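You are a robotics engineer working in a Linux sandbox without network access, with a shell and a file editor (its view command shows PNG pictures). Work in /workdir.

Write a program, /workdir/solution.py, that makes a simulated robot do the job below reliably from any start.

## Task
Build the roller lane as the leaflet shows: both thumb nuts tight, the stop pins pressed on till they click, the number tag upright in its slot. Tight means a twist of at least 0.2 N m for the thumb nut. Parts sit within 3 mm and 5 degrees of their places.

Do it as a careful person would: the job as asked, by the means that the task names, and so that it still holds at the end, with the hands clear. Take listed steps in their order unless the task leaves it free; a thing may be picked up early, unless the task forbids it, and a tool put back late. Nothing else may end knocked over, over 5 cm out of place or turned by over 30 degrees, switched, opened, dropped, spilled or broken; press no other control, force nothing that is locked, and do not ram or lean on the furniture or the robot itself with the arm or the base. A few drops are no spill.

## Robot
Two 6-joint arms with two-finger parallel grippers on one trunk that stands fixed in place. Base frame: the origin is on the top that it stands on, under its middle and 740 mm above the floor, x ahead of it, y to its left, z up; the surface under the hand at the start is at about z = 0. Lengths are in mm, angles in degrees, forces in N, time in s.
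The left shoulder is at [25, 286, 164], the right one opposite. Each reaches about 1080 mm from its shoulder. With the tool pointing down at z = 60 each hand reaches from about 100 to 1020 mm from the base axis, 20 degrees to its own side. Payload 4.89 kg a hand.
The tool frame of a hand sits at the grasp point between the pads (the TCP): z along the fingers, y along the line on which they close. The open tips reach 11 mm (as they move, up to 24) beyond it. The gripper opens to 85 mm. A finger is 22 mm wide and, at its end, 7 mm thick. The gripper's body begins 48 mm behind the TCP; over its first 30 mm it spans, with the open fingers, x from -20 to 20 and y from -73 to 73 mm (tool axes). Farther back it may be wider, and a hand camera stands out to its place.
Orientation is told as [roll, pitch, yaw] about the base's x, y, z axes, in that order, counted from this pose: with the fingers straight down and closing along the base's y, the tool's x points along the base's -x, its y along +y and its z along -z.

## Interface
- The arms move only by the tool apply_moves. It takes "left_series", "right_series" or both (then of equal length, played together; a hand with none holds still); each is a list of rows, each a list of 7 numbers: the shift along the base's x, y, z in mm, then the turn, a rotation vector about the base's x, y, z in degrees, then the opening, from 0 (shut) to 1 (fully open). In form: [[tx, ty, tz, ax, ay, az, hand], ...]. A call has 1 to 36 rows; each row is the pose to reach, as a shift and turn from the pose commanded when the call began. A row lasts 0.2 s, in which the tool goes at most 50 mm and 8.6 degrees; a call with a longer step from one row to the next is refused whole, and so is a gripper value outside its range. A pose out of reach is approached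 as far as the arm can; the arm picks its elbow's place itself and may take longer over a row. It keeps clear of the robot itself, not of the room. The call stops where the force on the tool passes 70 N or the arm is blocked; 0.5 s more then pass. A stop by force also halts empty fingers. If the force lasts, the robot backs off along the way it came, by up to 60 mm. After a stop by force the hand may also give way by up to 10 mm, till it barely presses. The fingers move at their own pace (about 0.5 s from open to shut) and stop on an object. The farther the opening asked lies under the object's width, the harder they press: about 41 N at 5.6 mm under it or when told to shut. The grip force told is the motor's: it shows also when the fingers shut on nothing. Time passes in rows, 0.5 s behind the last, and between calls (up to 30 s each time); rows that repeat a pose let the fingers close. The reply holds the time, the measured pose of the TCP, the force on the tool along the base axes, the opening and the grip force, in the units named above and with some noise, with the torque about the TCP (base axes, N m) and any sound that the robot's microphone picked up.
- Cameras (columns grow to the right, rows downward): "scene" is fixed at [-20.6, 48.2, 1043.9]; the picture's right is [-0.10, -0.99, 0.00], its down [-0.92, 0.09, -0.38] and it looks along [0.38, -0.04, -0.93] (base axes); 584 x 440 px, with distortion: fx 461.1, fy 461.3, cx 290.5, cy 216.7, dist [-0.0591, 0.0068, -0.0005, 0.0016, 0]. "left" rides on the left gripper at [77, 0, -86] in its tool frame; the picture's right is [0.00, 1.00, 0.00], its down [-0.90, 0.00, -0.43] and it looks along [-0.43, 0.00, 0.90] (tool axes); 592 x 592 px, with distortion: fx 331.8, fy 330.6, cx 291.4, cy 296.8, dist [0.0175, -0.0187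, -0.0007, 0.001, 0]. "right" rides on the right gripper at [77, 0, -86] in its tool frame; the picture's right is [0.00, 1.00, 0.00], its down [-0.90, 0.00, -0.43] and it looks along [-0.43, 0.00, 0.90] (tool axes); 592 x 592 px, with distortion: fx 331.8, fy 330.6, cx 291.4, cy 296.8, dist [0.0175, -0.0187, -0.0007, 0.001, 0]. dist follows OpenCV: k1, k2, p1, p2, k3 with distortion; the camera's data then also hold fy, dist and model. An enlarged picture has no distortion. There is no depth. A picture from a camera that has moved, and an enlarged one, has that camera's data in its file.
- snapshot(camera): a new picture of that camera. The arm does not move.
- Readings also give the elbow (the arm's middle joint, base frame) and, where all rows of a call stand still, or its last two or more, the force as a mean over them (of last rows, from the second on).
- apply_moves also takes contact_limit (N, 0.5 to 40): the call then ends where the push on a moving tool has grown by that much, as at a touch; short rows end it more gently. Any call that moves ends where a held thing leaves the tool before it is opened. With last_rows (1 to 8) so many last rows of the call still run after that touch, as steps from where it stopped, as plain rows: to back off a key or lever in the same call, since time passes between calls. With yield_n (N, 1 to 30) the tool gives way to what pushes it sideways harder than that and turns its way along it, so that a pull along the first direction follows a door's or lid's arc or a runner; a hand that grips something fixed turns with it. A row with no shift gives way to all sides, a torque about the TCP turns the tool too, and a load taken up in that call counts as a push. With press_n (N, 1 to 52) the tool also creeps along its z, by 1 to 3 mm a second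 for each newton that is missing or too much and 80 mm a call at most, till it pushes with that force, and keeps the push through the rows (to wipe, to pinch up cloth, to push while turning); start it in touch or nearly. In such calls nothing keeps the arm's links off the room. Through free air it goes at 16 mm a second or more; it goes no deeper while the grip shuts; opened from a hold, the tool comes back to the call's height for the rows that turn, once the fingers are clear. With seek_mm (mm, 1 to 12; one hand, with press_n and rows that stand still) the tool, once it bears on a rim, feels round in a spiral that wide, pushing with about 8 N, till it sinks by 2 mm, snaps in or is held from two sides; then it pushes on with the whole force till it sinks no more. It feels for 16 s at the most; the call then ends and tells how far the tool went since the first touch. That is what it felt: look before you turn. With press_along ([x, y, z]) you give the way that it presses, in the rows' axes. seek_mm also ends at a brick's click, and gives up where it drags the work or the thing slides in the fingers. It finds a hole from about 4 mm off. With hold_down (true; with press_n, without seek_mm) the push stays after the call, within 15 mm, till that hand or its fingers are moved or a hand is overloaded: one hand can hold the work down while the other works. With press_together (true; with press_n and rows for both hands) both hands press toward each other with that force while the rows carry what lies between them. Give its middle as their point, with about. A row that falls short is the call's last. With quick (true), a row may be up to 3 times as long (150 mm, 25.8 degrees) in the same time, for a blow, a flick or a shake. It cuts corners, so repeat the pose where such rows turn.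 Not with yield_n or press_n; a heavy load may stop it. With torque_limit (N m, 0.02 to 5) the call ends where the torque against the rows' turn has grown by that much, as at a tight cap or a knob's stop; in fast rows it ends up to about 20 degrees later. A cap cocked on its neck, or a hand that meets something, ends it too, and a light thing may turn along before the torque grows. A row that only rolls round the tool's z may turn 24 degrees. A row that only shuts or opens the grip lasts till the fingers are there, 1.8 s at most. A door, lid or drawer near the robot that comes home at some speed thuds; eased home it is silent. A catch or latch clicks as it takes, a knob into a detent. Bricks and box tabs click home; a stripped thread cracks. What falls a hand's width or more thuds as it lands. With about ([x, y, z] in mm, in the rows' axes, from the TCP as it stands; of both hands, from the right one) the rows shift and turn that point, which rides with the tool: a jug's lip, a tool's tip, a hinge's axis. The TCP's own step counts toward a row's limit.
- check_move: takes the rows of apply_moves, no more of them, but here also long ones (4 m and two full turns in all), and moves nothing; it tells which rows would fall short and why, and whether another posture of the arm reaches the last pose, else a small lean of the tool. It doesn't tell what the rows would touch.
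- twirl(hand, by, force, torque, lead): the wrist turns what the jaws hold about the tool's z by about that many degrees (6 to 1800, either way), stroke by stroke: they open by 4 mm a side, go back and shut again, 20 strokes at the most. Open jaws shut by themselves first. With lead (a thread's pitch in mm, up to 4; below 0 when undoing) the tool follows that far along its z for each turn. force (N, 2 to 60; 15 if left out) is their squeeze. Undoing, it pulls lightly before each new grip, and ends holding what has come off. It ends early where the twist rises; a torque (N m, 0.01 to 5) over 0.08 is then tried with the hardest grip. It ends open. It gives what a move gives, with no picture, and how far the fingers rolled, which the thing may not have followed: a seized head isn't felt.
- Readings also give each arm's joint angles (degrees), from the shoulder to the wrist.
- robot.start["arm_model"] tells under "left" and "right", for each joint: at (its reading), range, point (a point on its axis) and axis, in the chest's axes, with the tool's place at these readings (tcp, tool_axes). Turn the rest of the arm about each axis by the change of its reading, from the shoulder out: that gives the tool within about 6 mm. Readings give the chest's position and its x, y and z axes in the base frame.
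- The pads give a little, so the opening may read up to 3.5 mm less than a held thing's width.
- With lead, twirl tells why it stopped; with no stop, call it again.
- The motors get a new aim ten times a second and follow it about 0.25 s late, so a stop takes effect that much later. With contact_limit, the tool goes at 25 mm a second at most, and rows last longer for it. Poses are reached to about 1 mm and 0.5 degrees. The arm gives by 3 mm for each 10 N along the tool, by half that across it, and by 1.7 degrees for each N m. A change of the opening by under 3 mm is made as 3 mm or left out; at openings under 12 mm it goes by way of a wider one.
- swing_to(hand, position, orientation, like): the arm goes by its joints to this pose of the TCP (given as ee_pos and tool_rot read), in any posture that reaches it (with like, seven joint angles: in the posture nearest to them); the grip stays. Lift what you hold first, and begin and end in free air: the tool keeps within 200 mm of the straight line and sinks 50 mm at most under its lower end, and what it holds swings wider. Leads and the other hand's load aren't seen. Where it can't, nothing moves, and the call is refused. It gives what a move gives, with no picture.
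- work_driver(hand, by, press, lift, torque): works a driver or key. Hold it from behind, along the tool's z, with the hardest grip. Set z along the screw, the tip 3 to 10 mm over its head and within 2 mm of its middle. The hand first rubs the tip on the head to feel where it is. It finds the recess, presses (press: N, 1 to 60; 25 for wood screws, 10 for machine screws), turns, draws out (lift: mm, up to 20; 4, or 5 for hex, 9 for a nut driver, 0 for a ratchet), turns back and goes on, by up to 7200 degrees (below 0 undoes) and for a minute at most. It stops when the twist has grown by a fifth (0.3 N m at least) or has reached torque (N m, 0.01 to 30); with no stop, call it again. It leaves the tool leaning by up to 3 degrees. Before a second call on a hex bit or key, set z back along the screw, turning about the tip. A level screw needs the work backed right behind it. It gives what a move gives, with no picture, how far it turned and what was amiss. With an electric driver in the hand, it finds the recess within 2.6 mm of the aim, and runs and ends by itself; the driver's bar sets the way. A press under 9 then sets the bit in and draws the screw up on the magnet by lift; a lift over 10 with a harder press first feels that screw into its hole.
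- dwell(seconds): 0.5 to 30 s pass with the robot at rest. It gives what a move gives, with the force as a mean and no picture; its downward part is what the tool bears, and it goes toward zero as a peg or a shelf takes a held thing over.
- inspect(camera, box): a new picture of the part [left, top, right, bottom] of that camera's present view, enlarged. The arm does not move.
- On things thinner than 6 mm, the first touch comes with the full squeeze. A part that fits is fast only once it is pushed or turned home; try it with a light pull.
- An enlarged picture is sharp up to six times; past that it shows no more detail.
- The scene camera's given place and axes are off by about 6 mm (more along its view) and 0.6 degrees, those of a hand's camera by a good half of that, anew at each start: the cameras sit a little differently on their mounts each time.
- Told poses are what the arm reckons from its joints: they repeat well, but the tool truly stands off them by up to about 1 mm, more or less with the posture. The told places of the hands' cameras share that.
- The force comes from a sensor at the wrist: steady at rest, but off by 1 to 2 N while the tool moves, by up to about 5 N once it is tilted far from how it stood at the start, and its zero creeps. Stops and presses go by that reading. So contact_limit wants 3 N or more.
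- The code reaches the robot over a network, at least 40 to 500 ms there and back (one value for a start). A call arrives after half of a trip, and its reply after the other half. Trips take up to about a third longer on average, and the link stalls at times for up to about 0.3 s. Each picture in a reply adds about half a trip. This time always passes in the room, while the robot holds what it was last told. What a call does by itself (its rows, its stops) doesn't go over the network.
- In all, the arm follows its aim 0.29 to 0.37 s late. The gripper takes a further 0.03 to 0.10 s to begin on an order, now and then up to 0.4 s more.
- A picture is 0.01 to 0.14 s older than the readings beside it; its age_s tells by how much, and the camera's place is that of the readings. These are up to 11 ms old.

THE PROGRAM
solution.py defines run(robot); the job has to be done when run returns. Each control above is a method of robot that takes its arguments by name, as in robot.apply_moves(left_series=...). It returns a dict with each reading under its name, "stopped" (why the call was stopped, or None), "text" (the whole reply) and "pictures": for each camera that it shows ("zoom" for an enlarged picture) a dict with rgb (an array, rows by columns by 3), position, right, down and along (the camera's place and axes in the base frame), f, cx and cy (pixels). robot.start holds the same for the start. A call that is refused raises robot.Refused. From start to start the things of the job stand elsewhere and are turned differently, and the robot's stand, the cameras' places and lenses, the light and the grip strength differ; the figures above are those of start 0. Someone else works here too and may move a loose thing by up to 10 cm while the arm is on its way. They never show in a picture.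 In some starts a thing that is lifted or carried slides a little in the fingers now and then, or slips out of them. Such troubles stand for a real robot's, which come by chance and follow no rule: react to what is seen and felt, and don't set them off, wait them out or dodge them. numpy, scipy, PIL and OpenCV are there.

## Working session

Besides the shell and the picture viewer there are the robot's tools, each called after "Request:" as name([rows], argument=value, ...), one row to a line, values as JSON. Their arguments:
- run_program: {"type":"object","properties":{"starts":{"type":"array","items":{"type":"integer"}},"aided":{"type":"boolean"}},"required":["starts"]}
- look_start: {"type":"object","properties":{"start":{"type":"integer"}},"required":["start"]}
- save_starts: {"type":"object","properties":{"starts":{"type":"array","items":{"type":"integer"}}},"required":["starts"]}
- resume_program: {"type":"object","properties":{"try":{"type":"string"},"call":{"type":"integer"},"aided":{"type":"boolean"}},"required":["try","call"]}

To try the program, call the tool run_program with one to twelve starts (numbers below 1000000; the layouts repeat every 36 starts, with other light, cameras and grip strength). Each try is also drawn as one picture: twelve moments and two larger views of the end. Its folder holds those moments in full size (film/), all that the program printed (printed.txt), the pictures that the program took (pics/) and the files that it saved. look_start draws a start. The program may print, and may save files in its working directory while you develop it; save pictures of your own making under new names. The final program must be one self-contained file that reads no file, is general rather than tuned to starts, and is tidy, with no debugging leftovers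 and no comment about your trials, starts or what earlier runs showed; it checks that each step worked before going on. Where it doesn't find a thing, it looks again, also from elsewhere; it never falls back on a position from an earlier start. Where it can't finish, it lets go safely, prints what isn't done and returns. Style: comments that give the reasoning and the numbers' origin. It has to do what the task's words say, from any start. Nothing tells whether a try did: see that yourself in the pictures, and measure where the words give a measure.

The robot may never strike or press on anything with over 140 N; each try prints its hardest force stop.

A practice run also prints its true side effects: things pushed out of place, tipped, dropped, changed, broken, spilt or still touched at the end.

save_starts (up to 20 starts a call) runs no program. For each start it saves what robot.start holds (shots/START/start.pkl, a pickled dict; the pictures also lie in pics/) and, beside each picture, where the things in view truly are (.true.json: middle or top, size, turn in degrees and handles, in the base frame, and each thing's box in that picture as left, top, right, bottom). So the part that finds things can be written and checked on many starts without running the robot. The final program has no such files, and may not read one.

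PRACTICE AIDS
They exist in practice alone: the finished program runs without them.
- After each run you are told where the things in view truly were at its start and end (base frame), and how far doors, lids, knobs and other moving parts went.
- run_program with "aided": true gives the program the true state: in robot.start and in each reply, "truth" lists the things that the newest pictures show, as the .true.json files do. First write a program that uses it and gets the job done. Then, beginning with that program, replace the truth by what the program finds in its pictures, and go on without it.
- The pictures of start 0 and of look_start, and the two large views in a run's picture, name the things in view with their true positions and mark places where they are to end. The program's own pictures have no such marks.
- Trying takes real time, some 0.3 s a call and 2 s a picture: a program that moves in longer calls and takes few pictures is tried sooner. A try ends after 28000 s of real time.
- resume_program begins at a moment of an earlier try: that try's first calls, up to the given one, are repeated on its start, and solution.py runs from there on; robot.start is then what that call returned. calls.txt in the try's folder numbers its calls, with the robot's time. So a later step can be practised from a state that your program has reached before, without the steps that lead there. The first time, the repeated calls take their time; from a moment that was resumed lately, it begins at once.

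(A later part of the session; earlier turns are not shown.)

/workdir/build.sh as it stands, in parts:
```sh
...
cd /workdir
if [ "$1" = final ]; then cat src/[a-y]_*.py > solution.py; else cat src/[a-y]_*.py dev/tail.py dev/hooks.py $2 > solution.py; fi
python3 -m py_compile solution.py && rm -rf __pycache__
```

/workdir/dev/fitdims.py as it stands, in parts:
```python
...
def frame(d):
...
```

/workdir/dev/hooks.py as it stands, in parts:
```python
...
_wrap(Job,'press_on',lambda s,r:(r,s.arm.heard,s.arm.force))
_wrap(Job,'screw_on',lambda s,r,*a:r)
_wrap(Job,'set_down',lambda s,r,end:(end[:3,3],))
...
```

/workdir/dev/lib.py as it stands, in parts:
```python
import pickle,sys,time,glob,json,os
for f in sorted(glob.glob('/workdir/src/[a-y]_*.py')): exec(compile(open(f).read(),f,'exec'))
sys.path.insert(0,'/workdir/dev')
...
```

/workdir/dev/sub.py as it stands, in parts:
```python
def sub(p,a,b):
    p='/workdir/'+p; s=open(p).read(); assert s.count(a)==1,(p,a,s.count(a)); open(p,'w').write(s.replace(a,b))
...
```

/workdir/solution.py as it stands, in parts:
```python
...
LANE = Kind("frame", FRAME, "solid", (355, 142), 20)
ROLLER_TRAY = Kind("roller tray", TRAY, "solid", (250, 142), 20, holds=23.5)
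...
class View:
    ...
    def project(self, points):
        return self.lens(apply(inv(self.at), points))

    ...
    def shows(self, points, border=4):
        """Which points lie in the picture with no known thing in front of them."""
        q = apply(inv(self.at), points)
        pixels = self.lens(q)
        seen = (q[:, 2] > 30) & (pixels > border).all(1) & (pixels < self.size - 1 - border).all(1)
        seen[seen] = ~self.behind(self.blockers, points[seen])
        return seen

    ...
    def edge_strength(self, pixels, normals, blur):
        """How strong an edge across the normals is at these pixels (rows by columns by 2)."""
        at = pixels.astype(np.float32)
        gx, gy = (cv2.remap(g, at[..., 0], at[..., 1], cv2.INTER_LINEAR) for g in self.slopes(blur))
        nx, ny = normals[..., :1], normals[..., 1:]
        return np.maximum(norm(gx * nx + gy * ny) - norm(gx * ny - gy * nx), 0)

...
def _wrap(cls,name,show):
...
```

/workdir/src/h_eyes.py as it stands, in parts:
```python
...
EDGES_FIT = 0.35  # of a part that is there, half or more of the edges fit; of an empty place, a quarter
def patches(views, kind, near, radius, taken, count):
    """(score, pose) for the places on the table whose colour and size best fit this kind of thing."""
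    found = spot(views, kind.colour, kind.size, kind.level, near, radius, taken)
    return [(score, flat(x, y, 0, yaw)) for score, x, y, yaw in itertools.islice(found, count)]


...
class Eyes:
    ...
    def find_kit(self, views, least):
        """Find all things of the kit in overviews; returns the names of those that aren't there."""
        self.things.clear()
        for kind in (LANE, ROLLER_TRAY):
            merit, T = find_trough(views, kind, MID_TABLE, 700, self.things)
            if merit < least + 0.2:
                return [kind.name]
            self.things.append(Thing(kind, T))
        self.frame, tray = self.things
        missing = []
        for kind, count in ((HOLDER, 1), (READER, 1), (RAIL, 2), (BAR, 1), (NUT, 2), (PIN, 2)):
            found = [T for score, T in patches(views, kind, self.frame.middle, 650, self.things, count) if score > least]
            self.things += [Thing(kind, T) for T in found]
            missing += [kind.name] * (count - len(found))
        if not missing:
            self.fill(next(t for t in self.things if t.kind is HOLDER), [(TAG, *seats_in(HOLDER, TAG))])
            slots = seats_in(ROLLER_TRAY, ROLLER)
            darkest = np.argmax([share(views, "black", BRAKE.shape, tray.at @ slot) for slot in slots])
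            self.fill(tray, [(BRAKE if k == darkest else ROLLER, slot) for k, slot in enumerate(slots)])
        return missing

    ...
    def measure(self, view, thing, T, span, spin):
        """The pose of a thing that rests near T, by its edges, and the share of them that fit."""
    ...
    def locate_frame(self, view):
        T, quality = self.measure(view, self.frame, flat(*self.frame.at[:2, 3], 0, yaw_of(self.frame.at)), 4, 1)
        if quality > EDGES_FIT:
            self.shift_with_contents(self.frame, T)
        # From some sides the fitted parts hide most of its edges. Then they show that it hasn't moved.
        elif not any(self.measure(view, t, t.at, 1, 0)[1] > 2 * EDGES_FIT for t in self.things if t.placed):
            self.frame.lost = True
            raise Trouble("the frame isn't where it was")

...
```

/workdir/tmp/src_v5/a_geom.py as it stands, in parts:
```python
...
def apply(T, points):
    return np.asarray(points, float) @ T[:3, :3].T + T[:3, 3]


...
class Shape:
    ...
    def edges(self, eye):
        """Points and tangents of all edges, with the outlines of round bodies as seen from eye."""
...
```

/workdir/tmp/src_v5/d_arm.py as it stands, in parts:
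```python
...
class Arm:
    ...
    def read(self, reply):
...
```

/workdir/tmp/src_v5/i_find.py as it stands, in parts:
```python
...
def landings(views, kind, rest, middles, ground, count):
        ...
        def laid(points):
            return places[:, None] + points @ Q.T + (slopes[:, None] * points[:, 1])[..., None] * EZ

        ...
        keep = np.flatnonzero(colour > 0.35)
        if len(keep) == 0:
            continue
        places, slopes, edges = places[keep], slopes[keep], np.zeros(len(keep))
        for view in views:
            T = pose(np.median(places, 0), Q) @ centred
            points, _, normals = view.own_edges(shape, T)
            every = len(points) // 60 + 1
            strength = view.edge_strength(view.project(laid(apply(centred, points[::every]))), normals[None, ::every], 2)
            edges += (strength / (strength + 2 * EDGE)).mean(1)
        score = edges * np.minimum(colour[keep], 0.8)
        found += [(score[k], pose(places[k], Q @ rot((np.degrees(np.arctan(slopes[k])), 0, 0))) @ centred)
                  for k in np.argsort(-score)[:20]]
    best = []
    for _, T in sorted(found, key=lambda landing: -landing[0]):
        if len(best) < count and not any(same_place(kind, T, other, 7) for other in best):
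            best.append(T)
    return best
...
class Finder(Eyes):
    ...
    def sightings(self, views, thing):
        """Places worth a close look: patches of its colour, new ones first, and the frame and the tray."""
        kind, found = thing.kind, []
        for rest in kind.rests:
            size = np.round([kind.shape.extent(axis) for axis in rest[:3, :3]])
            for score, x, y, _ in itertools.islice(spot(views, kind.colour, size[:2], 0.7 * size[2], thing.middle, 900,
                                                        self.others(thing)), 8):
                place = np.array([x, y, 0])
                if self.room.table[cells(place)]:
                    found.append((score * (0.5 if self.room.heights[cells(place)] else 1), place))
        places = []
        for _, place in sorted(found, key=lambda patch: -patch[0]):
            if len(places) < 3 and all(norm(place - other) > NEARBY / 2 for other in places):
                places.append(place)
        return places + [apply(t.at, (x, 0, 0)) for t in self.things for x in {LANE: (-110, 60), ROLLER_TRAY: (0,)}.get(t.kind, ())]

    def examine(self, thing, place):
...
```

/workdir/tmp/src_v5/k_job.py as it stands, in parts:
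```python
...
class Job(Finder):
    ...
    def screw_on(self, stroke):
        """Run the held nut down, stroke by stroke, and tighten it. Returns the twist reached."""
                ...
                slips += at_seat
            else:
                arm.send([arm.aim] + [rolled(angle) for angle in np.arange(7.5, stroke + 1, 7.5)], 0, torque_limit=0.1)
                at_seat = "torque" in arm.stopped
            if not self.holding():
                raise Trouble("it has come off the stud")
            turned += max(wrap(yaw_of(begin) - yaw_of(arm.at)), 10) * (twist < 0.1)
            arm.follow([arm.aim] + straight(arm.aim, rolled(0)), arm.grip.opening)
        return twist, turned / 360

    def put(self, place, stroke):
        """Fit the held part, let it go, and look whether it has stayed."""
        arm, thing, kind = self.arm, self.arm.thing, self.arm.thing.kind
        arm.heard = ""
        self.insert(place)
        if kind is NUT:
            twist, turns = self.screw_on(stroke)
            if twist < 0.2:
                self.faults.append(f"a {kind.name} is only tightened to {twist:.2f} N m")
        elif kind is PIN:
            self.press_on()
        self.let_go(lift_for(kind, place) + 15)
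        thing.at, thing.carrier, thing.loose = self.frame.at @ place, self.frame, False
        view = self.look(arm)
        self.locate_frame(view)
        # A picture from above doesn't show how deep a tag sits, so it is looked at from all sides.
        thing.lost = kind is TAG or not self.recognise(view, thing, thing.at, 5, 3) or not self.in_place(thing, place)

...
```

```bash
cd /workdir && cat > tmp/e1.py <<'EOF'
exec(open('/workdir/dev/sub.py').read())
sub('src/h_eyes.py','''        # From some sides the fitted parts hide most of its edges. Then they show that it hasn't moved.
        elif not any(self.measure(view, t, t.at, 1, 0)[1] > 2 * EDGES_FIT for t in self.things if t.placed):''','''        # From some sides the fitted parts hide most of its edges. Then two of them show that it hasn't moved.
        elif sum(self.measure(view, t, t.at, 1, 0)[1] > 2 * EDGES_FIT for t in self.things if t.placed) < 2:''')
EOF
python3 tmp/e1.py; awk 'length>120 {print FILENAME": "FNR": "length}' src/*.py; cat dev/sub.py; for f in src/*.py; do echo "$f: head=$(head -3 $f | cat -A | cut -c1-20 | tr '\n' '|') tail=$(tail -c 20 $f | cat -A | tr '\n' '|')"; done; python3 - <<'EOF'
from PIL import Image
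im=Image.open('/workdir/start0/pics/000_scene.png'); print(im.size)
EOF
ls tmp/*leaf* pics 2>/dev/null | head
```

```text
src/h_eyes.py: 124: 121
src/i_find.py: 61: 121
src/i_find.py: 135: 132
def sub(p,a,b):
    p='/workdir/'+p; s=open(p).read(); assert s.count(a)==1,(p,a,s.count(a)); open(p,'w').write(s.replace(a,b))
def between(p,a,b,new):
    p='/workdir/'+p; s=open(p).read(); i=s.index(a); j=s.index(b,i) if b else len(s); open(p,'w').write(s[:i]+new+s[j:])
src/a_geom.py: head=import copy$|import itertools$|from dataclasses imp| tail=       return best$|$|
src/b_parts.py: head=# ------------------|# The kit, as measur|# fingers close alon| tail=OLDER, TAG) else []$|
src/c_view.py: head=$|# ------------------|# Pictures, and fitt| tail=, 24)).all(-1)] = 0$|
src/d_arm.py: head=# ------------------|# The arms: kinemati|# ------------------| tail=, pitch, 0)) @ DOWN$|
src/f_room.py: head=# ------------------|# The room: what the|# ------------------| tail=f free(way)), None)$|
src/g_plan.py: head=$|$|# ------------------| tail=cost, default=None)$|
src/h_eyes.py: head=$|$|# ------------------| tail=(arm.at) @ thing.at$|
src/i_find.py: head=$|$|# ------------------| tail== False, True, None$|
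src/k_job.py: head=$|$|# ------------------| tail=he lane is built.")$|
(584, 440)
pics:
```

```bash
cd /workdir && cat > tmp/e1.py <<'EOF'
exec(open('/workdir/dev/sub.py').read())
import glob
sub('src/a_geom.py','import copy\n','''"""Builds the roller lane as its leaflet shows.

The steps, in order: the tag reader into its pocket, the brake roller and five lane rollers into
the notches, both guide rails onto their pegs, both thumb nuts screwed tight, the stop bar onto its
posts, both stop pins pressed on till they click, and the number tag into its slot.

The hands' cameras first survey the table, for the parts and for what is in the way, and are then
calibrated on the frame. One arm works at a time. For each part the program
  1. chooses an arm and a grip that reach both the part and its place,
  2. measures the part again just before it takes it, since someone may have moved it,
  3. measures the part in the fingers, where it may have slid, and the frame in one picture,
  4. lowers it by touch, and tightens it or presses it on where that is asked for,
  5. lets go and looks whether it sits in its place.
A part that isn't where it should be is searched for, stood up again if it has fallen, and fitted anew.
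"""

import copy
''')
sub('src/h_eyes.py','''            found = [T for score, T in patches(views, kind, self.frame.middle, 650, self.things, count) if score > least]
''','''            best = patches(views, kind, self.frame.middle, 650, self.things, count)
            found = [T for score, T in best if score > least]
''')
sub('src/i_find.py','''            strength = view.edge_strength(view.project(laid(apply(centred, points[::every]))), normals[None, ::every], 2)
''','''            pixels = view.project(laid(apply(centred, points[::every])))
            strength = view.edge_strength(pixels, normals[None, ::every], 2)
''')
sub('src/i_find.py','''        return places + [apply(t.at, (x, 0, 0)) for t in self.things for x in {LANE: (-110, 60), ROLLER_TRAY: (0,)}.get(t.kind, ())]
''','''        troughs = {LANE: (-110, 60), ROLLER_TRAY: (0,)}  # the frame is too long for one look
        return places + [apply(t.at, (x, 0, 0)) for t in self.things for x in troughs.get(t.kind, ())]
''')
sub('src/k_job.py','return twist, turned / 360','return twist')
sub('src/k_job.py','twist, turns = self.screw_on(stroke)','twist = self.screw_on(stroke)')
sub('dev/hooks.py',"_wrap(Job,'screw_on',lambda s,r,*a:r)","_wrap(Job,'screw_on',lambda s,r,*a:(r,'z',(s.arm.at@s.arm.held)[2,3]))")
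fs=sorted(glob.glob('/workdir/src/[a-y]_*.py'))
for k,f in enumerate(fs):
    s=open(f).read().strip('\n')+'\n'
    open(f,'w').write(('\n\n' if k else '')+s)
EOF
python3 tmp/e1.py; ./build.sh final; awk 'length>120 {print FILENAME": "FNR": "length}' solution.py; wc solution.py; grep -n -i "start\|trial\|run \|seen in\|earlier" solution.py | grep -v "robot.start\|plan.start" | cut -c1-170
cat > dev/unused.py <<'EOF'
import ast,re,collections
s=open('/workdir/solution.py').read(); t=ast.parse(s)
loads=collections.Counter()
for n in ast.walk(t):
    if isinstance(n,ast.Name) and isinstance(n.ctx,ast.Load): loads[n.id]+=1
    if isinstance(n,ast.Attribute) and isinstance(n.ctx,ast.Load): loads[n.attr]+=1
for n in ast.walk(t):
    if isinstance(n,(ast.FunctionDef,ast.ClassDef)) and not loads[n.name]: print('def',n.name)
    if isinstance(n,ast.Name) and isinstance(n.ctx,ast.Store) and not loads[n.id] and n.id!='_': print('name',n.id,n.lineno)
    if isinstance(n,ast.Attribute) and isinstance(n.ctx,ast.Store) and not loads[n.attr]: print('attr',n.attr,n.lineno)
    if isinstance(n,ast.FunctionDef):
        used={m.id for m in ast.walk(n) if isinstance(m,ast.Name) and isinstance(m.ctx,ast.Load)}
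        st={m.id for m in ast.walk(n) if isinstance(m,ast.Name) and isinstance(m.ctx,ast.Store)}
        for a in [a.arg for a in n.args.args]+list(st):
            if a not in used and a not in('_',): print('local',n.name,a)
EOF
python3 dev/unused.py; ./build.sh
```

```text
  2062  13767 104265 solution.py
1169:    start: np.ndarray  # the thing's pose where it lies, turned as the grip needs it
1225:                first, start = self.best_turn(arm, thing, at, grip)
1230:                        best = Plan(cost, arm, thing, grip, start, *end)
1255:        """(cost, arm, grip, start, next rest) for all ways to take the thing up and, if wanted,
1263:            cost, start = self.best_turn(arm, thing, at, grip)
1265:                found.append((cost + grip.cost + extra, arm, grip, start, after))
1278:        for cost, arm, grip, start, rest in sorted(ways, key=lambda way: way[0]):
1282:                return Plan(cost, arm, thing, grip, start, end, final=False)
1947:        """Run the held nut down, stroke by stroke, and tighten it. Returns the twist reached."""
def run
local measure self
local refine self
```

Request:
run_program(starts=[108,109,110,111,112,113,114,115,116,117,142])

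```text
start 108: the program ran to its end; ended at 1073 s after 396 calls; force stops 0; side effects: none; picture: runs/033_start108/film.png
truly, at the start (base frame, mm): lane frame middle [250.0, -63.0, 33.0], turned -88.0 degrees; tag reader middle [83.0, 128.0, 8.0], turned -38.0 degrees; lane roller middle [245.0, -309.0, 24.0], turned -63.0 degrees; brake roller middle [320.0, -459.0, 24.0], turned -63.0 degrees; lane roller middle [264.0, -346.0, 24.0], turned -63.0 degrees; lane roller middle [282.0, -384.0, 24.0], turned -63.0 degrees; lane roller middle [301.0, -421.0, 24.0], turned -63.0 degrees; lane roller middle [339.0, -496.0, 24.0], turned -63.0 degrees; guide rail middle [376.0, 35.0, 7.0], turned -90.0 degrees; guide rail middle [411.0, -4.0, 7.0], turned -90.0 degrees; stop bar middle [454.0, 244.0, 6.0], turned -116.0 degrees; thumb nut middle [407.0, 332.0, 9.0], turned -124.0 degrees; thumb nut middle [341.0, 269.0, 9.0], turned 39.0 degrees; stop pin middle [334.0, 167.0, 11.0], turned 50.0 degrees; leaflet middle [563.0, -129.0, 133.0], turned -91.0 degrees
truly, at the end (base frame, mm): lane frame middle [250.0, -63.0, 33.0], turned -88.0 degrees; tag reader middle [250.0, -91.0, 15.0], turned -88.0 degrees; lane roller middle [252.0, -114.0, 35.0], turned 92.0 degrees; brake roller middle [249.0, -22.0, 35.0], turned -89.0 degrees; lane roller middle [250.0, -68.0, 35.0], turned -88.0 degrees; lane roller middle [253.0, -159.0, 35.0], turned -88.0 degrees; lane roller middle [255.0, -205.0, 35.0], turned -88.0 degrees; lane roller middle [247.0, 25.0, 35.0], turned -88.0 degrees; guide rail middle [187.0, -93.0, 47.0], turned -88.0 degrees; guide rail middle [314.0, -88.0, 47.0], turned -88.0 degrees; stop bar middle [245.0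, 67.0, 36.0], turned 93.0 degrees; number tag middle [245.0, 103.0, 34.0], turned 1.0 degrees; stop pin middle [271.0, 68.0, 53.0], turned 82.0 degrees; thumb nut middle [187.0, -93.0, 62.0], turned 68.0 degrees; stop pin middle [220.0, 67.0, 53.0], turned 48.0 degrees
The lane is built.

start 109: the program ran to its end; ended at 679 s after 257 calls; force stops 0; side effects: none; picture: runs/033_start109/film.png
truly, at the start (base frame, mm): lane frame middle [312.0, -22.0, 33.0], turned -89.0 degrees; tag reader middle [412.0, 379.0, 8.0], turned -135.0 degrees; lane roller middle [307.0, -248.0, 24.0], turned -96.0 degrees; brake roller middle [289.0, -414.0, 24.0], turned -96.0 degrees; lane roller middle [303.0, -289.0, 24.0], turned -96.0 degrees; lane roller middle [298.0, -331.0, 24.0], turned -96.0 degrees; lane roller middle [293.0, -373.0, 24.0], turned -96.0 degrees; lane roller middle [284.0, -456.0, 24.0], turned -96.0 degrees; guide rail middle [409.0, 41.0, 7.0], turned -89.0 degrees; guide rail middle [442.0, 19.0, 7.0], turned -91.0 degrees; stop bar middle [412.0, 208.0, 6.0], turned -92.0 degrees; number tag middle [294.0, 290.0, 24.0], turned -35.0 degrees; thumb nut middle [138.0, -26.0, 9.0], turned -138.0 degrees; stop pin middle [118.0, 100.0, 11.0], turned -176.0 degrees; thumb nut middle [475.0, 266.0, 9.0], turned -153.0 degrees; stop pin middle [218.0, 412.0, 11.0], turned -50.0 degrees
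truly, at the end (base frame, mm): lane frame middle [312.0, -22.0, 33.0], turned -89.0 degrees; tag reader middle [312.0, -50.0, 15.0], turned 90.0 degrees; lane roller middle [312.0, -26.0, 35.0], turned -89.0 degrees; brake roller middle [311.0, 20.0, 35.0], turned -89.0 degrees; lane roller middle [311.0, 66.0, 35.0], turned -90.0 degrees; lane roller middle [313.0, -118.0, 35.0], turned -89.0 degrees; lane roller middle [315.0, -164.0, 35.0], turned -89.0 degrees; lane roller middle [313.0, -72.0, 35.0], turned -89.0 degrees; guide rail middle [409.0, 41.0, 7.0], turned -89.0 degrees; guide rail middle [248.0, -50.0, 47.0], turned -89.0 degrees; stop bar middle [412.0, 208.0, 6.0], turned -92.0 degrees; number tag middle [294.0, 290.0, 24.0], turned -35.0 degrees; thumb nut middle [138.0, -26.0, 9.0], turned -138.0 degrees; stop pin middle [118.0, 100.0, 11.0], turned -176.0 degrees; thumb nut middle [475.0, 266.0, 9.0], turned -153.0 degrees; stop pin middle [218.0, 412.0, 11.0], turned -50.0 degrees
lane roller: it slipped out of the fingers
Stopped: no grip reaches both the guide rail and its place
Not done: guide rail not fitted; thumb nut not fitted; thumb nut not fitted; stop bar not fitted; stop pin not fitted; stop pin not fitted; number tag not fitted

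start 110: the program did not end by itself; ended at 96 s after 38 calls; force stops 0; side effects: none; picture: runs/033_start110/film.png
truly, at the start (base frame, mm): lane frame middle [296.0, -295.0, 33.0], turned -88.0 degrees; tag reader middle [407.0, -69.0, 8.0], turned 145.0 degrees; lane roller middle [294.0, -593.0, 24.0], turned -109.0 degrees; brake roller middle [240.0, -753.0, 24.0], turned -109.0 degrees; lane roller middle [280.0, -633.0, 24.0], turned -109.0 degrees; lane roller middle [267.0, -673.0, 24.0], turned -109.0 degrees; lane roller middle [254.0, -713.0, 24.0], turned -109.0 degrees; lane roller middle [227.0, -793.0, 24.0], turned -109.0 degrees; guide rail middle [409.0, -408.0, 7.0], turned -91.0 degrees; guide rail middle [465.0, -257.0, 7.0], turned 90.0 degrees; stop bar middle [580.0, 95.0, 6.0], turned -99.0 degrees; number tag middle [176.0, -71.0, 24.0], turned -19.0 degrees; thumb nut middle [222.0, 50.0, 9.0], turned -111.0 degrees; stop pin middle [420.0, 4.0, 11.0], turned 70.0 degrees; thumb nut middle [315.0, -3.0, 9.0], turned 107.0 degrees; stop pin middle [142.0, -283.0, 11.0], turned -161.0 degrees
truly, at the end (base frame, mm): lane frame middle [296.0, -295.0, 33.0], turned -88.0 degrees; tag reader middle [407.0, -69.0, 8.0], turned 145.0 degrees; lane roller middle [294.0, -593.0, 24.0], turned -109.0 degrees; brake roller middle [240.0, -753.0, 24.0], turned -109.0 degrees; lane roller middle [280.0, -633.0, 24.0], turned -109.0 degrees; lane roller middle [267.0, -673.0, 24.0], turned -109.0 degrees; lane roller middle [254.0, -713.0, 24.0], turned -109.0 degrees; lane roller middle [227.0, -793.0, 24.0], turned -109.0 degrees; guide rail middle [409.0, -408.0, 7.0], turned -91.0 degrees; guide rail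 middle [465.0, -257.0, 7.0], turned 90.0 degrees; stop bar middle [580.0, 95.0, 6.0], turned -99.0 degrees; number tag middle [176.0, -71.0, 24.0], turned -19.0 degrees; thumb nut middle [222.0, 50.0, 9.0], turned -111.0 degrees; stop pin middle [420.0, 4.0, 11.0], turned 70.0 degrees; thumb nut middle [315.0, -3.0, 9.0], turned 107.0 degrees

start 111: the program did not end by itself; ended at 110 s after 39 calls; force stops 0; side effects: none; picture: runs/033_start111/film.png
truly, at the start (base frame, mm): lane frame middle [292.0, 105.0, 33.0], turned -85.0 degrees; tag reader middle [358.0, 418.0, 8.0], turned -176.0 degrees; lane roller middle [374.0, -146.0, 24.0], turned -96.0 degrees; brake roller middle [355.0, -313.0, 24.0], turned -96.0 degrees; lane roller middle [369.0, -188.0, 24.0], turned -96.0 degrees; lane roller middle [364.0, -229.0, 24.0], turned -96.0 degrees; lane roller middle [360.0, -271.0, 24.0], turned -96.0 degrees; lane roller middle [350.0, -355.0, 24.0], turned -96.0 degrees; guide rail middle [406.0, 101.0, 7.0], turned -90.0 degrees; guide rail middle [436.0, 41.0, 7.0], turned -90.0 degrees; stop bar middle [447.0, 284.0, 6.0], turned 177.0 degrees; thumb nut middle [422.0, 409.0, 9.0], turned -157.0 degrees; stop pin middle [233.0, 353.0, 11.0], turned 180.0 degrees; thumb nut middle [505.0, 339.0, 9.0], turned -164.0 degrees; stop pin middle [273.0, 368.0, 11.0], turned 61.0 degrees; leaflet middle [601.0, 78.0, 133.0], turned -92.0 degrees
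truly, at the end (base frame, mm): lane frame middle [292.0, 105.0, 33.0], turned -85.0 degrees; tag reader middle [358.0, 418.0, 8.0], turned -176.0 degrees; lane roller middle [374.0, -146.0, 24.0], turned -96.0 degrees; brake roller middle [355.0, -313.0, 24.0], turned -96.0 degrees; lane roller middle [369.0, -188.0, 24.0], turned -96.0 degrees; lane roller middle [364.0, -229.0, 24.0], turned -96.0 degrees; lane roller middle [360.0, -271.0, 24.0], turned -96.0 degrees; lane roller middle [350.0, -355.0, 24.0], turned -96.0 degrees; guide rail middle [406.0, 101.0, 7.0], turned -90.0 degrees; guide rail middle [436.0, 41.0, 7.0], turned -90.0 degrees; stop bar middle [447.0, 284.0, 6.0], turned 177.0 degrees; number tag middle [147.0, 300.0, 24.0], turned -4.0 degrees; thumb nut middle [422.0, 409.0, 9.0], turned -157.0 degrees; stop pin middle [233.0, 353.0, 11.0], turned 180.0 degrees; thumb nut middle [505.0, 339.0, 9.0], turned -164.0 degrees; stop pin middle [273.0, 368.0, 11.0], turned 61.0 degrees

start 112: the program ran to its end; ended at 1431 s after 448 calls; force stops 0; side effects: none; picture: runs/033_start112/film.png
truly, at the start (base frame, mm): lane frame middle [161.0, -232.0, 33.0], turned 160.0 degrees; tag reader middle [185.0, -48.0, 8.0], turned -10.0 degrees; lane roller middle [389.0, -446.0, 24.0], turned -115.0 degrees; brake roller middle [319.0, -599.0, 24.0], turned -115.0 degrees; lane roller middle [372.0, -485.0, 24.0], turned -115.0 degrees; lane roller middle [354.0, -523.0, 24.0], turned -115.0 degrees; lane roller middle [337.0, -561.0, 24.0], turned -115.0 degrees; lane roller middle [302.0, -637.0, 24.0], turned -115.0 degrees; guide rail middle [415.0, -233.0, 7.0], turned -85.0 degrees; guide rail middle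 [467.0, -221.0, 7.0], turned -95.0 degrees; stop bar middle [262.0, 185.0, 6.0], turned -50.0 degrees; number tag middle [375.0, 70.0, 24.0], turned 27.0 degrees; thumb nut middle [285.0, 110.0, 9.0], turned -167.0 degrees; stop pin middle [452.0, 30.0, 11.0], turned 96.0 degrees; thumb nut middle [524.0, 45.0, 9.0], turned -156.0 degrees; stop pin middle [392.0, 134.0, 11.0], turned 81.0 degrees
truly, at the end (base frame, mm): lane frame middle [161.0, -231.0, 33.0], turned 160.0 degrees; tag reader middle [136.0, -222.0, 15.0], turned 160.0 degrees; lane roller middle [157.0, -230.0, 35.0], turned -20.0 degrees; brake roller middle [201.0, -245.0, 35.0], turned -20.0 degrees; lane roller middle [28.0, -182.0, 35.0], turned -20.0 degrees; lane roller middle [71.0, -198.0, 35.0], turned -20.0 degrees; lane roller middle [114.0, -214.0, 35.0], turned -20.0 degrees; lane roller middle [244.0, -260.0, 35.0], turned -20.0 degrees; guide rail middle [113.0, -281.0, 47.0], turned -20.0 degrees; guide rail middle [158.0, -161.0, 47.0], turned 160.0 degrees; stop bar middle [283.0, -275.0, 36.0], turned 160.0 degrees; number tag middle [318.0, -289.0, 34.0], turned -110.0 degrees; thumb nut middle [157.0, -161.0, 62.0], turned -166.0 degrees; stop pin middle [293.0, -251.0, 53.0], turned 55.0 degrees; stop pin middle [275.0, -300.0, 53.0], turned 47.0 degrees
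The lane is built.

start 113: the program ran to its end; ended at 622 s after 211 calls; force stops 0; side effects: none; picture: runs/033_start113/film.png
truly, at the start (base frame, mm): lane frame middle [185.0, -192.0, 33.0], turned 168.0 degrees; tag reader middle [208.0, 59.0, 8.0], turned 130.0 degrees; lane roller middle [393.0, -394.0, 24.0], turned -101.0 degrees; brake roller middle [360.0, -559.0, 24.0], turned -101.0 degrees; lane roller middle [385.0, -435.0, 24.0], turned -101.0 degrees; lane roller middle [376.0, -476.0, 24.0], turned -101.0 degrees; lane roller middle [368.0, -518.0, 24.0], turned -101.0 degrees; lane roller middle [352.0, -600.0, 24.0], turned -101.0 degrees; guide rail middle [409.0, -133.0, 7.0], turned -85.0 degrees; guide rail middle [467.0, -187.0, 7.0], turned -86.0 degrees; stop bar middle [452.0, 137.0, 6.0], turned 159.0 degrees; number tag middle [321.0, 176.0, 24.0], turned -35.0 degrees; thumb nut middle [231.0, -2.0, 9.0], turned 67.0 degrees; stop pin middle [512.0, 103.0, 11.0], turned 118.0 degrees; thumb nut middle [455.0, 273.0, 9.0], turned -23.0 degrees; stop pin middle [478.0, 220.0, 11.0], turned -120.0 degrees
truly, at the end (base frame, mm): lane frame middle [185.0, -192.0, 33.0], turned 168.0 degrees; tag reader middle [158.0, -187.0, 15.0], turned 167.0 degrees; lane roller middle [180.0, -191.0, 35.0], turned -13.0 degrees; brake roller middle [225.0, -201.0, 35.0], turned -12.0 degrees; lane roller middle [332.0, -309.0, 11.0], turned -99.0 degrees; lane roller middle [90.0, -171.0, 35.0], turned -12.0 degrees; lane roller middle [135.0, -181.0, 35.0], turned -12.0 degrees; lane roller middle [270.0, -211.0, 35.0], turned -12.0 degrees; guide rail middle [409.0, -133.0, 7.0], turned -85.0 degrees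; guide rail middle [467.0, -187.0, 7.0], turned -86.0 degrees; stop bar middle [452.0, 137.0, 6.0], turned 159.0 degrees; number tag middle [321.0, 176.0, 24.0], turned -35.0 degrees; thumb nut middle [231.0, -2.0, 9.0], turned 67.0 degrees; stop pin middle [512.0, 103.0, 11.0], turned 118.0 degrees; thumb nut middle [455.0, 273.0, 9.0], turned -23.0 degrees; stop pin middle [478.0, 220.0, 11.0], turned -120.0 degrees
lane roller: it slipped out of the fingers
lane roller: it slipped out of the fingers
Stopped: no grip reaches both the lane roller and its place
Not done: lane roller not fitted; guide rail not fitted; guide rail not fitted; thumb nut not fitted; thumb nut not fitted; stop bar not fitted; stop pin not fitted; stop pin not fitted; number tag not fitted

start 114: the program ran to its end; ended at 1123 s after 395 calls; force stops 0; side effects: none; picture: runs/033_start114/film.png
truly, at the start (base frame, mm): lane frame middle [222.0, -10.0, 33.0], turned -106.0 degrees; tag reader middle [397.0, 263.0, 8.0], turned 171.0 degrees; lane roller middle [289.0, -255.0, 24.0], turned -86.0 degrees; brake roller middle [300.0, -423.0, 24.0], turned -86.0 degrees; lane roller middle [291.0, -297.0, 24.0], turned -86.0 degrees; lane roller middle [294.0, -339.0, 24.0], turned -86.0 degrees; lane roller middle [297.0, -381.0, 24.0], turned -86.0 degrees; lane roller middle [302.0, -465.0, 24.0], turned -86.0 degrees; guide rail middle [392.0, -46.0, 7.0], turned 100.0 degrees; guide rail middle [456.0, 33.0, 7.0], turned -85.0 degrees; stop bar middle [409.0, 373.0, 6.0], turned 25.0 degrees; number tag middle [325.0, 226.0, 24.0], turned -3.0 degrees; thumb nut middle [265.0, 336.0, 9.0], turned -9.0 degrees; stop pin middle [331.0, 423.0, 11.0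], turned 104.0 degrees; stop pin middle [483.0, 290.0, 11.0], turned -3.0 degrees; leaflet middle [617.0, 23.0, 133.0], turned -91.0 degrees
truly, at the end (base frame, mm): lane frame middle [222.0, -10.0, 33.0], turned -106.0 degrees; tag reader middle [214.0, -36.0, 15.0], turned 74.0 degrees; lane roller middle [246.0, 74.0, 35.0], turned -106.0 degrees; brake roller middle [232.0, 30.0, 35.0], turned -106.0 degrees; lane roller middle [208.0, -58.0, 35.0], turned -106.0 degrees; lane roller middle [196.0, -103.0, 35.0], turned -106.0 degrees; lane roller middle [184.0, -147.0, 35.0], turned -106.0 degrees; lane roller middle [220.0, -14.0, 35.0], turned -106.0 degrees; guide rail middle [276.0, -53.0, 47.0], turned 75.0 degrees; guide rail middle [153.0, -19.0, 47.0], turned -106.0 degrees; stop bar middle [257.0, 115.0, 36.0], turned -106.0 degrees; number tag middle [267.0, 150.0, 34.0], turned -16.0 degrees; thumb nut middle [153.0, -19.0, 62.0], turned 26.0 degrees; stop pin middle [232.0, 123.0, 53.0], turned 103.0 degrees; thumb nut middle [276.0, -54.0, 62.0], turned 6.0 degrees; stop pin middle [282.0, 109.0, 53.0], turned 11.0 degrees
The lane is built.

start 115: the program ran to its end; ended at 1393 s after 457 calls; force stops 0; side effects: none; picture: runs/033_start115/film.png
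truly, at the start (base frame, mm): lane frame middle [327.0, 95.0, 33.0], turned -89.0 degrees; tag reader middle [335.0, 483.0, 8.0], turned 170.0 degrees; lane roller middle [280.0, -210.0, 24.0], turned -60.0 degrees; brake roller middle [364.0, -356.0, 24.0], turned -60.0 degrees; lane roller middle [301.0, -247.0, 24.0], turned -60.0 degrees; lane roller middle [322.0, -283.0, 24.0], turned -60.0 degrees; lane roller middle [343.0, -320.0, 24.0], turned -60.0 degrees; lane roller middle [385.0, -392.0, 24.0], turned -60.0 degrees; guide rail middle [500.0, 367.0, 7.0], turned -91.0 degrees; guide rail middle [472.0, 31.0, 7.0], turned 90.0 degrees; stop bar middle [410.0, 368.0, 6.0], turned -88.0 degrees; number tag middle [308.0, 356.0, 24.0], turned 21.0 degrees; thumb nut middle [125.0, 145.0, 9.0], turned -58.0 degrees; stop pin middle [472.0, 194.0, 11.0], turned -23.0 degrees; thumb nut middle [111.0, 258.0, 9.0], turned 4.0 degrees; stop pin middle [398.0, 509.0, 11.0], turned -53.0 degrees
truly, at the end (base frame, mm): lane frame middle [326.0, 94.0, 33.0], turned -89.0 degrees; tag reader middle [326.0, 67.0, 15.0], turned 91.0 degrees; lane roller middle [326.0, 90.0, 35.0], turned -89.0 degrees; brake roller middle [326.0, 136.0, 35.0], turned -89.0 degrees; lane roller middle [327.0, 44.0, 35.0], turned -89.0 degrees; lane roller middle [327.0, -2.0, 35.0], turned -89.0 degrees; lane roller middle [329.0, -48.0, 35.0], turned -89.0 degrees; lane roller middle [324.0, 182.0, 35.0], turned -89.0 degrees; guide rail middle [390.0, 68.0, 47.0], turned -89.0 degrees; guide rail middle [262.0, 66.0, 47.0], turned 91.0 degrees; stop bar middle [323.0, 225.0, 36.0], turned -89.0 degrees; number tag middle [323.0, 261.0, 34.0], turned 1.0 degrees; thumb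 nut middle [390.0, 68.0, 62.0], turned -50.0 degrees; stop pin middle [298.0, 224.0, 53.0], turned -7.0 degrees; thumb nut middle [262.0, 66.0, 62.0], turned 21.0 degrees; stop pin middle [350.0, 225.0, 53.0], turned -98.0 degrees
The lane is built.

start 116: the program ran to its end; ended at 1374 s after 536 calls; force stops 0; side effects: none; picture: runs/033_start116/film.png
truly, at the start (base frame, mm): lane frame middle [273.0, 79.0, 33.0], turned -87.0 degrees; lane roller middle [348.0, -161.0, 24.0], turned -80.0 degrees; brake roller middle [377.0, -326.0, 24.0], turned -80.0 degrees; lane roller middle [355.0, -202.0, 24.0], turned -80.0 degrees; lane roller middle [363.0, -244.0, 24.0], turned -80.0 degrees; lane roller middle [370.0, -285.0, 24.0], turned -80.0 degrees; lane roller middle [385.0, -368.0, 24.0], turned -80.0 degrees; guide rail middle [406.0, 134.0, 7.0], turned 85.0 degrees; guide rail middle [455.0, 163.0, 7.0], turned -94.0 degrees; stop bar middle [462.0, 466.0, 6.0], turned -145.0 degrees; thumb nut middle [330.0, 413.0, 9.0], turned 176.0 degrees; stop pin middle [99.0, 283.0, 11.0], turned 7.0 degrees; thumb nut middle [345.0, 520.0, 9.0], turned 109.0 degrees; stop pin middle [368.0, 359.0, 11.0], turned 68.0 degrees; leaflet middle [625.0, 870.0, 133.0], turned -90.0 degrees; clamp plate middle [426.0, 750.0, 5.0], turned -90.0 degrees
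truly, at the end (base frame, mm): lane frame middle [273.0, 79.0, 33.0], turned -87.0 degrees; tag reader middle [273.0, 52.0, 15.0], turned 93.0 degrees; lane roller middle [274.0, 75.0, 35.0], turned -88.0 degrees; brake roller middle [271.0, 121.0, 35.0], turned -87.0 degrees; lane roller middle [276.0, 29.0, 35.0], turned -87.0 degrees; lane roller middle [278.0, -17.0, 35.0], turned -88.0 degrees; lane roller middle [280.0, -62.0, 35.0], turned -87.0 degrees; lane roller middle [269.0, 167.0, 35.0], turned -88.0 degrees; guide rail middle [210.0, 49.0, 47.0], turned 92.0 degrees; guide rail middle [337.0, 55.0, 47.0], turned -87.0 degrees; stop bar middle [267.0, 209.0, 36.0], turned -87.0 degrees; number tag middle [265.0, 245.0, 34.0], turned -178.0 degrees; thumb nut middle [338.0, 55.0, 62.0], turned 144.0 degrees; stop pin middle [293.0, 211.0, 53.0], turned 116.0 degrees; thumb nut middle [210.0, 49.0, 62.0], turned 52.0 degrees; stop pin middle [241.0, 209.0, 53.0], turned 30.0 degrees
lane roller: it slipped out of the fingers
The lane is built.

start 117: the program ran to its end; ended at 1268 s after 422 calls; force stops 0; side effects: none; picture: runs/033_start117/film.png
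truly, at the start (base frame, mm): lane frame middle [232.0, -2.0, 33.0], turned 83.0 degrees; tag reader middle [420.0, 339.0, 8.0], turned 19.0 degrees; lane roller middle [385.0, -274.0, 24.0], turned -80.0 degrees; brake roller middle [414.0, -439.0, 24.0], turned -80.0 degrees; lane roller middle [392.0, -315.0, 24.0], turned -80.0 degrees; lane roller middle [400.0, -357.0, 24.0], turned -80.0 degrees; lane roller middle [407.0, -398.0, 24.0], turned -80.0 degrees; lane roller middle [421.0, -481.0, 24.0], turned -80.0 degrees; guide rail middle [374.0, -26.0, 7.0], turned 84.0 degrees; guide rail middle [461.0, 99.0, 7.0], turned -88.0 degrees; stop bar middle [158.0, 263.0, 6.0], turned -179.0 degrees; number tag middle [262.0, 232.0, 24.0], turned -14.0 degrees; thumb nut middle [259.0, 384.0, 9.0], turned 139.0 degrees; stop pin middle [583.0, 344.0, 11.0], turned 171.0 degrees; thumb nut middle [326.0, 323.0, 9.0], turned 175.0 degrees; stop pin middle [322.0, 259.0, 11.0], turned -118.0 degrees
truly, at the end (base frame, mm): lane frame middle [231.0, -2.0, 33.0], turned 83.0 degrees; tag reader middle [234.0, 25.0, 15.0], turned -97.0 degrees; lane roller middle [231.0, 3.0, 35.0], turned -97.0 degrees; brake roller middle [226.0, -43.0, 35.0], turned -97.0 degrees; lane roller middle [238.0, 48.0, 35.0], turned -96.0 degrees; lane roller middle [243.0, 94.0, 35.0], turned -97.0 degrees; lane roller middle [248.0, 139.0, 35.0], turned -97.0 degrees; lane roller middle [222.0, -89.0, 35.0], turned -97.0 degrees; guide rail middle [298.0, 18.0, 47.0], turned 83.0 degrees; guide rail middle [171.0, 33.0, 47.0], turned -97.0 degrees; stop bar middle [216.0, -132.0, 36.0], turned 83.0 degrees; number tag middle [212.0, -167.0, 34.0], turned -6.0 degrees; thumb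 nut middle [171.0, 33.0, 62.0], turned 170.0 degrees; stop pin middle [190.0, -129.0, 53.0], turned 133.0 degrees; thumb nut middle [298.0, 18.0, 62.0], turned -162.0 degrees; stop pin middle [242.0, -135.0, 53.0], turned -140.0 degrees
The lane is built.

start 142: the program ran to its end; ended at 1292 s after 405 calls; force stops 0; side effects: none; picture: runs/033_start142/film.png
truly, at the start (base frame, mm): lane frame middle [305.0, -61.0, 33.0], turned -89.0 degrees; tag reader middle [530.0, 262.0, 8.0], turned 176.0 degrees; lane roller middle [294.0, -291.0, 24.0], turned -87.0 degrees; brake roller middle [304.0, -458.0, 24.0], turned -87.0 degrees; lane roller middle [297.0, -333.0, 24.0], turned -87.0 degrees; lane roller middle [299.0, -375.0, 24.0], turned -87.0 degrees; lane roller middle [301.0, -416.0, 24.0], turned -87.0 degrees; lane roller middle [306.0, -500.0, 24.0], turned -87.0 degrees; guide rail middle [407.0, -73.0, 7.0], turned -88.0 degrees; guide rail middle [477.0, -50.0, 7.0], turned -92.0 degrees; stop bar middle [440.0, 308.0, 6.0], turned 180.0 degrees; number tag middle [320.0, 202.0, 24.0], turned -24.0 degrees; thumb nut middle [172.0, -19.0, 9.0], turned 45.0 degrees; stop pin middle [247.0, 248.0, 11.0], turned -151.0 degrees; thumb nut middle [196.0, 65.0, 9.0], turned 176.0 degrees; stop pin middle [492.0, 190.0, 11.0], turned -85.0 degrees
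truly, at the end (base frame, mm): lane frame middle [304.0, -61.0, 33.0], turned -89.0 degrees; tag reader middle [305.0, -89.0, 15.0], turned 91.0 degrees; lane roller middle [305.0, -65.0, 35.0], turned -89.0 degrees; brake roller middle [304.0, -19.0, 35.0], turned -89.0 degrees; lane roller middle [306.0, -111.0, 35.0], turned -89.0 degrees; lane roller middle [306.0, -157.0, 35.0], turned -89.0 degrees; lane roller middle [307.0, -203.0, 35.0], turned -89.0 degrees; lane roller middle [304.0, 27.0, 35.0], turned -89.0 degrees; guide rail middle [368.0, -87.0, 47.0], turned -89.0 degrees; guide rail middle [241.0, -90.0, 47.0], turned -89.0 degrees; stop bar middle [302.0, 70.0, 36.0], turned 91.0 degrees; number tag middle [300.0, 105.0, 34.0], turned 1.0 degrees; thumb nut middle [241.0, -90.0, 62.0], turned 59.0 degrees; stop pin middle [328.0, 70.0, 53.0], turned -159.0 degrees; thumb nut middle [369.0, -87.0, 62.0], turned -128.0 degrees; stop pin middle [276.0, 69.0, 53.0], turned -84.0 degrees
The lane is built.
```

```bash
cd /workdir; for s in 110 111; do echo "== $s"; ls runs/033_start$s; tail -4 runs/033_start$s/notes.txt | cut -c1-250; tail -3 runs/033_start$s/calls.txt; cat runs/033_start$s/printed.txt | tail -5; done; free -m; nproc; df -h /workdir | tail -1
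```

```text
== 110
calls.txt
film
film.png
pics
printed.txt
solution.py
36 93.4 s apply_moves
37 95.8 s apply_moves
38 96.1 s snapshot
== 111
calls.txt
film
film.png
pics
printed.txt
solution.py
37 108.1 s apply_moves
38 110.0 s apply_moves
39 110.1 s snapshot
               total        used        free      shared  buff/cache   available
Mem:            3984         357        3469          13         385        3627
Swap:              0           0           0
2
/dev/vda        252G  4.4G   77G   6% /tail: cannot open 'runs/033_start110/notes.txt' for reading: No such file or directory
tail: cannot open 'runs/033_start111/notes.txt' for reading: No such file or directory
```

```bash
cd /workdir && for s in 109 113; do echo "== $s"; grep -v locate_frame runs/033_start$s/notes.txt | tail -14 | cut -c1-250; done
```

```text
== 109
  [180 480s] lower proud 0.52 off [0.58 0.07] deg 0.21 
  [183 484s] pick opening 22.1 grip 19.4
  [185 486s] in_hand #42 [0.72, 0.78, 0.75] [-0.28 -1.16 -0.59  0.17  0.08 -0.42] 
  [188 494s] lower proud 0.96 off [0.48 0.09] deg 0.19 touch -0N
  [192 499s] put #43 [(0.75, array([-0.1,  0.6,  0.5,  0.2])), (0.75, array([-0.1,  0.6,  0.5,  0.2]))]
  [192 499s] choose ===== guide rail right cost 1.61 tilt 0  
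  [194 504s] locate #44 guide rail [0.98, 0.98, 0.98] 
  [197 513s] lower proud -0.08 off [-0.4   0.65] deg 0.28 
  [200 518s] pick opening 13.9 grip 20.1
  [202 520s] in_hand #45 [0.96, 0.95, 0.96] [ 0.35 -0.3   0.25  0.15  0.1  -0.17] 
  [205 529s] lower proud -0.11 off [ 0.11 -0.09] deg 0.12 touch 0N
  [209 534s] put #46 [(0.88, array([-0.4, -0.3,  0. ,  0.1])), (0.88, array([-0.4, -0.3,  0. ,  0.1]))]
  [254 664s] choose TROUBLE no grip reaches both the guide rail and its place
cpu 161.92
== 113
  [141 386s] pick opening 21.7 grip 42.0
   STOP call 142 stopped in row 8 (right hand): the held thing left the tool; the commanded pose is now the [246.5, -212.5, 122.2]
  [142 388s] put TROUBLE it slipped out of the fingers
  [149 405s] EXAM #34 lane roller q 0.77 [ 332.8 -309.    11.6] [-0.   -0.01  1.  ] cpu 21
  [149 405s] choose ===== lane roller right cost 0.62 tilt 0  
  [152 442s] locate #35 roller tray [0.73, 0.75, 0.75] 
  [152 442s] locate #35 lane roller [0.69, 0.69, 0.69] 
  [155 458s] lower proud -0.12 off [-0.07  0.21] deg 0.14 
  [158 463s] pick opening 21.7 grip 41.7
  [160 467s] in_hand #36 [0.83, 0.83, 0.83] [ 0.    0.12 -0.03 -0.04  0.1   0.06] 
  [163 480s] lower proud -0.29 off [-0.19 -0.21] deg 0.26 touch 1N
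  [167 486s] put #37 [(0.83, array([-0.2, -0.6,  0.3, -0. ])), (0.83, array([-0.2, -0.6,  0.3, -0. ]))]
  [209 607s] choose TROUBLE no grip reaches both the lane roller and its place
cpu 112.6
```

```bash
cd /workdir && ls runs/033_start110/pics | tr '\n' ' '; cat runs/033_start110/pics/$(ls runs/033_start110/pics | grep json | head -4 | tail -1) | cut -c1-600; echo; cat runs/033_start110/calls.txt | tr '\n' ';' | cut -c1-1100; echo; cat dev/t39.py; ls -la --time-style=full-iso runs/033_start1{08,09,10,11,12}/calls.txt; dmesg 2>/dev/null | tail -5
```

```text
000_left.json 000_left.png 000_right.json 000_right.png 000_scene.json 000_scene.png 006_left.json 006_left.png 009_left.json 009_left.png 011_left.json 011_left.png 014_left.json 014_left.png 018_right.json 018_right.png 022_right.json 022_right.png 025_right.json 025_right.png 031_left.json 031_left.png 035_left.json 035_left.png 038_left.json 038_left.png 042_right.json 042_right.png 044_right.json 044_right.png 047_right.json 047_right.png 051_right.json 051_right.png {"position": [328.6, -100.8, 499.9], "right": [1.0, 0.004, 0.0004], "down": [0.004, -1.0, 0.006], "along": [0.0004, -0.006, -1.0], "f": 331.8, "cx": 291.4, "cy": 296.8, "fy": 330.6, "dist": [0.0175, -0.0187, -0.0007, 0.001, 0], "model": "radial", "age_s": 0.11}

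1 1.9 s apply_moves;2 4.0 s apply_moves;3 6.0 s apply_moves;4 10.0 s apply_moves;5 10.3 s snapshot;6 13.1 s apply_moves;7 13.4 s snapshot;8 17.5 s apply_moves;9 17.8 s snapshot;10 21.6 s apply_moves;11 21.9 s snapshot;12 24.4 s apply_moves;13 28.6 s apply_moves;14 28.9 s snapshot;15 34.0 s apply_moves;16 36.3 s apply_moves;17 36.6 s snapshot;18 40.0 s apply_moves;19 40.3 s snapshot;20 55.2 s apply_moves;21 57.2 s apply_moves;22 62.1 s apply_moves;23 62.4 s snapshot;24 67.5 s apply_moves;25 69.8 s apply_moves;26 70.1 s snapshot;27 74.0 s apply_moves;28 74.2 s snapshot;29 76.8 s apply_moves;30 79.9 s apply_moves;31 80.2 s snapshot;32 84.3 s apply_moves;33 84.6 s snapshot;34 88.0 s apply_moves;35 88.3 s snapshot;36 93.4 s apply_moves;37 95.8 s apply_moves;38 96.1 s snapshot;

# replay the survey on the first overview set; compare with the poses at which things were picked
exec(open('/workdir/dev/lib.py').read())
for run in sys.argv[1:]:
    L=load_log(run); s=int(run.split('start')[1]); V=[view_of(p) for p in L[:7]]; t0=time.time()
    for h in ('left','right'):
        m=mat_colour([v for v,p in zip(V,L) if p['hand']==h])
        for v,p in zip(V,L):
            if p['hand']==h: v.mat=m
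    TR=truth_of(s); th=[]; out=[]
    def err(k,c):
        d=[norm((c-t['centre'])[:2]) for t in TR if t['name']=={'frame':'lane frame','roller tray':'roller holder'}.get(k.name,k.name)]
        return '' if d and min(d)<9 else '(%d)'%min(d) if d else '(?)'
    for kind in (LANE,ROLLER_TRAY):
        q,T=find_trough(V,kind,MID_TABLE,700,th); th.append(Thing(kind,T)); out.append('%.2f'%q+(err(kind,th[-1].middle) if kind is LANE else ''))
    for kind,count in ((HOLDER,1),(READER,1),(RAIL,2),(BAR,1),(NUT,2),(PIN,2)):
        c=patches(V,kind,th[0].middle,650,th,count+1); th+=[Thing(kind,T) for _,T in c[:count]]
        out.append(kind.name.split()[-1][:3]+' %.2f'%c[count-1][0]+''.join(err(TAG if kind is HOLDER else kind,T[:3,3]) for _,T in c[:count])+'|'+''.join('%.2f'%x[0] for x in c[count:]))
    print(s,' '.join(out),'%.0fs'%(time.time()-t0),flush=True)
-rw-r--r-- 1 agent agent  9204 1970-01-01 00:00:00.000000000 +0000 runs/033_start108/calls.txt
-rw-r--r-- 1 agent agent  5836 1970-01-01 00:00:00.000000000 +0000 runs/033_start109/calls.txt
-rw-r--r-- 1 agent agent   782 1970-01-01 00:00:00.000000000 +0000 runs/033_start110/calls.txt
-rw-r--r-- 1 agent agent   809 1970-01-01 00:00:00.000000000 +0000 runs/033_start111/calls.txt
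-rw-r--r-- 1 agent agent 10526 1970-01-01 00:00:00.000000000 +0000 runs/033_start112/calls.txt
```

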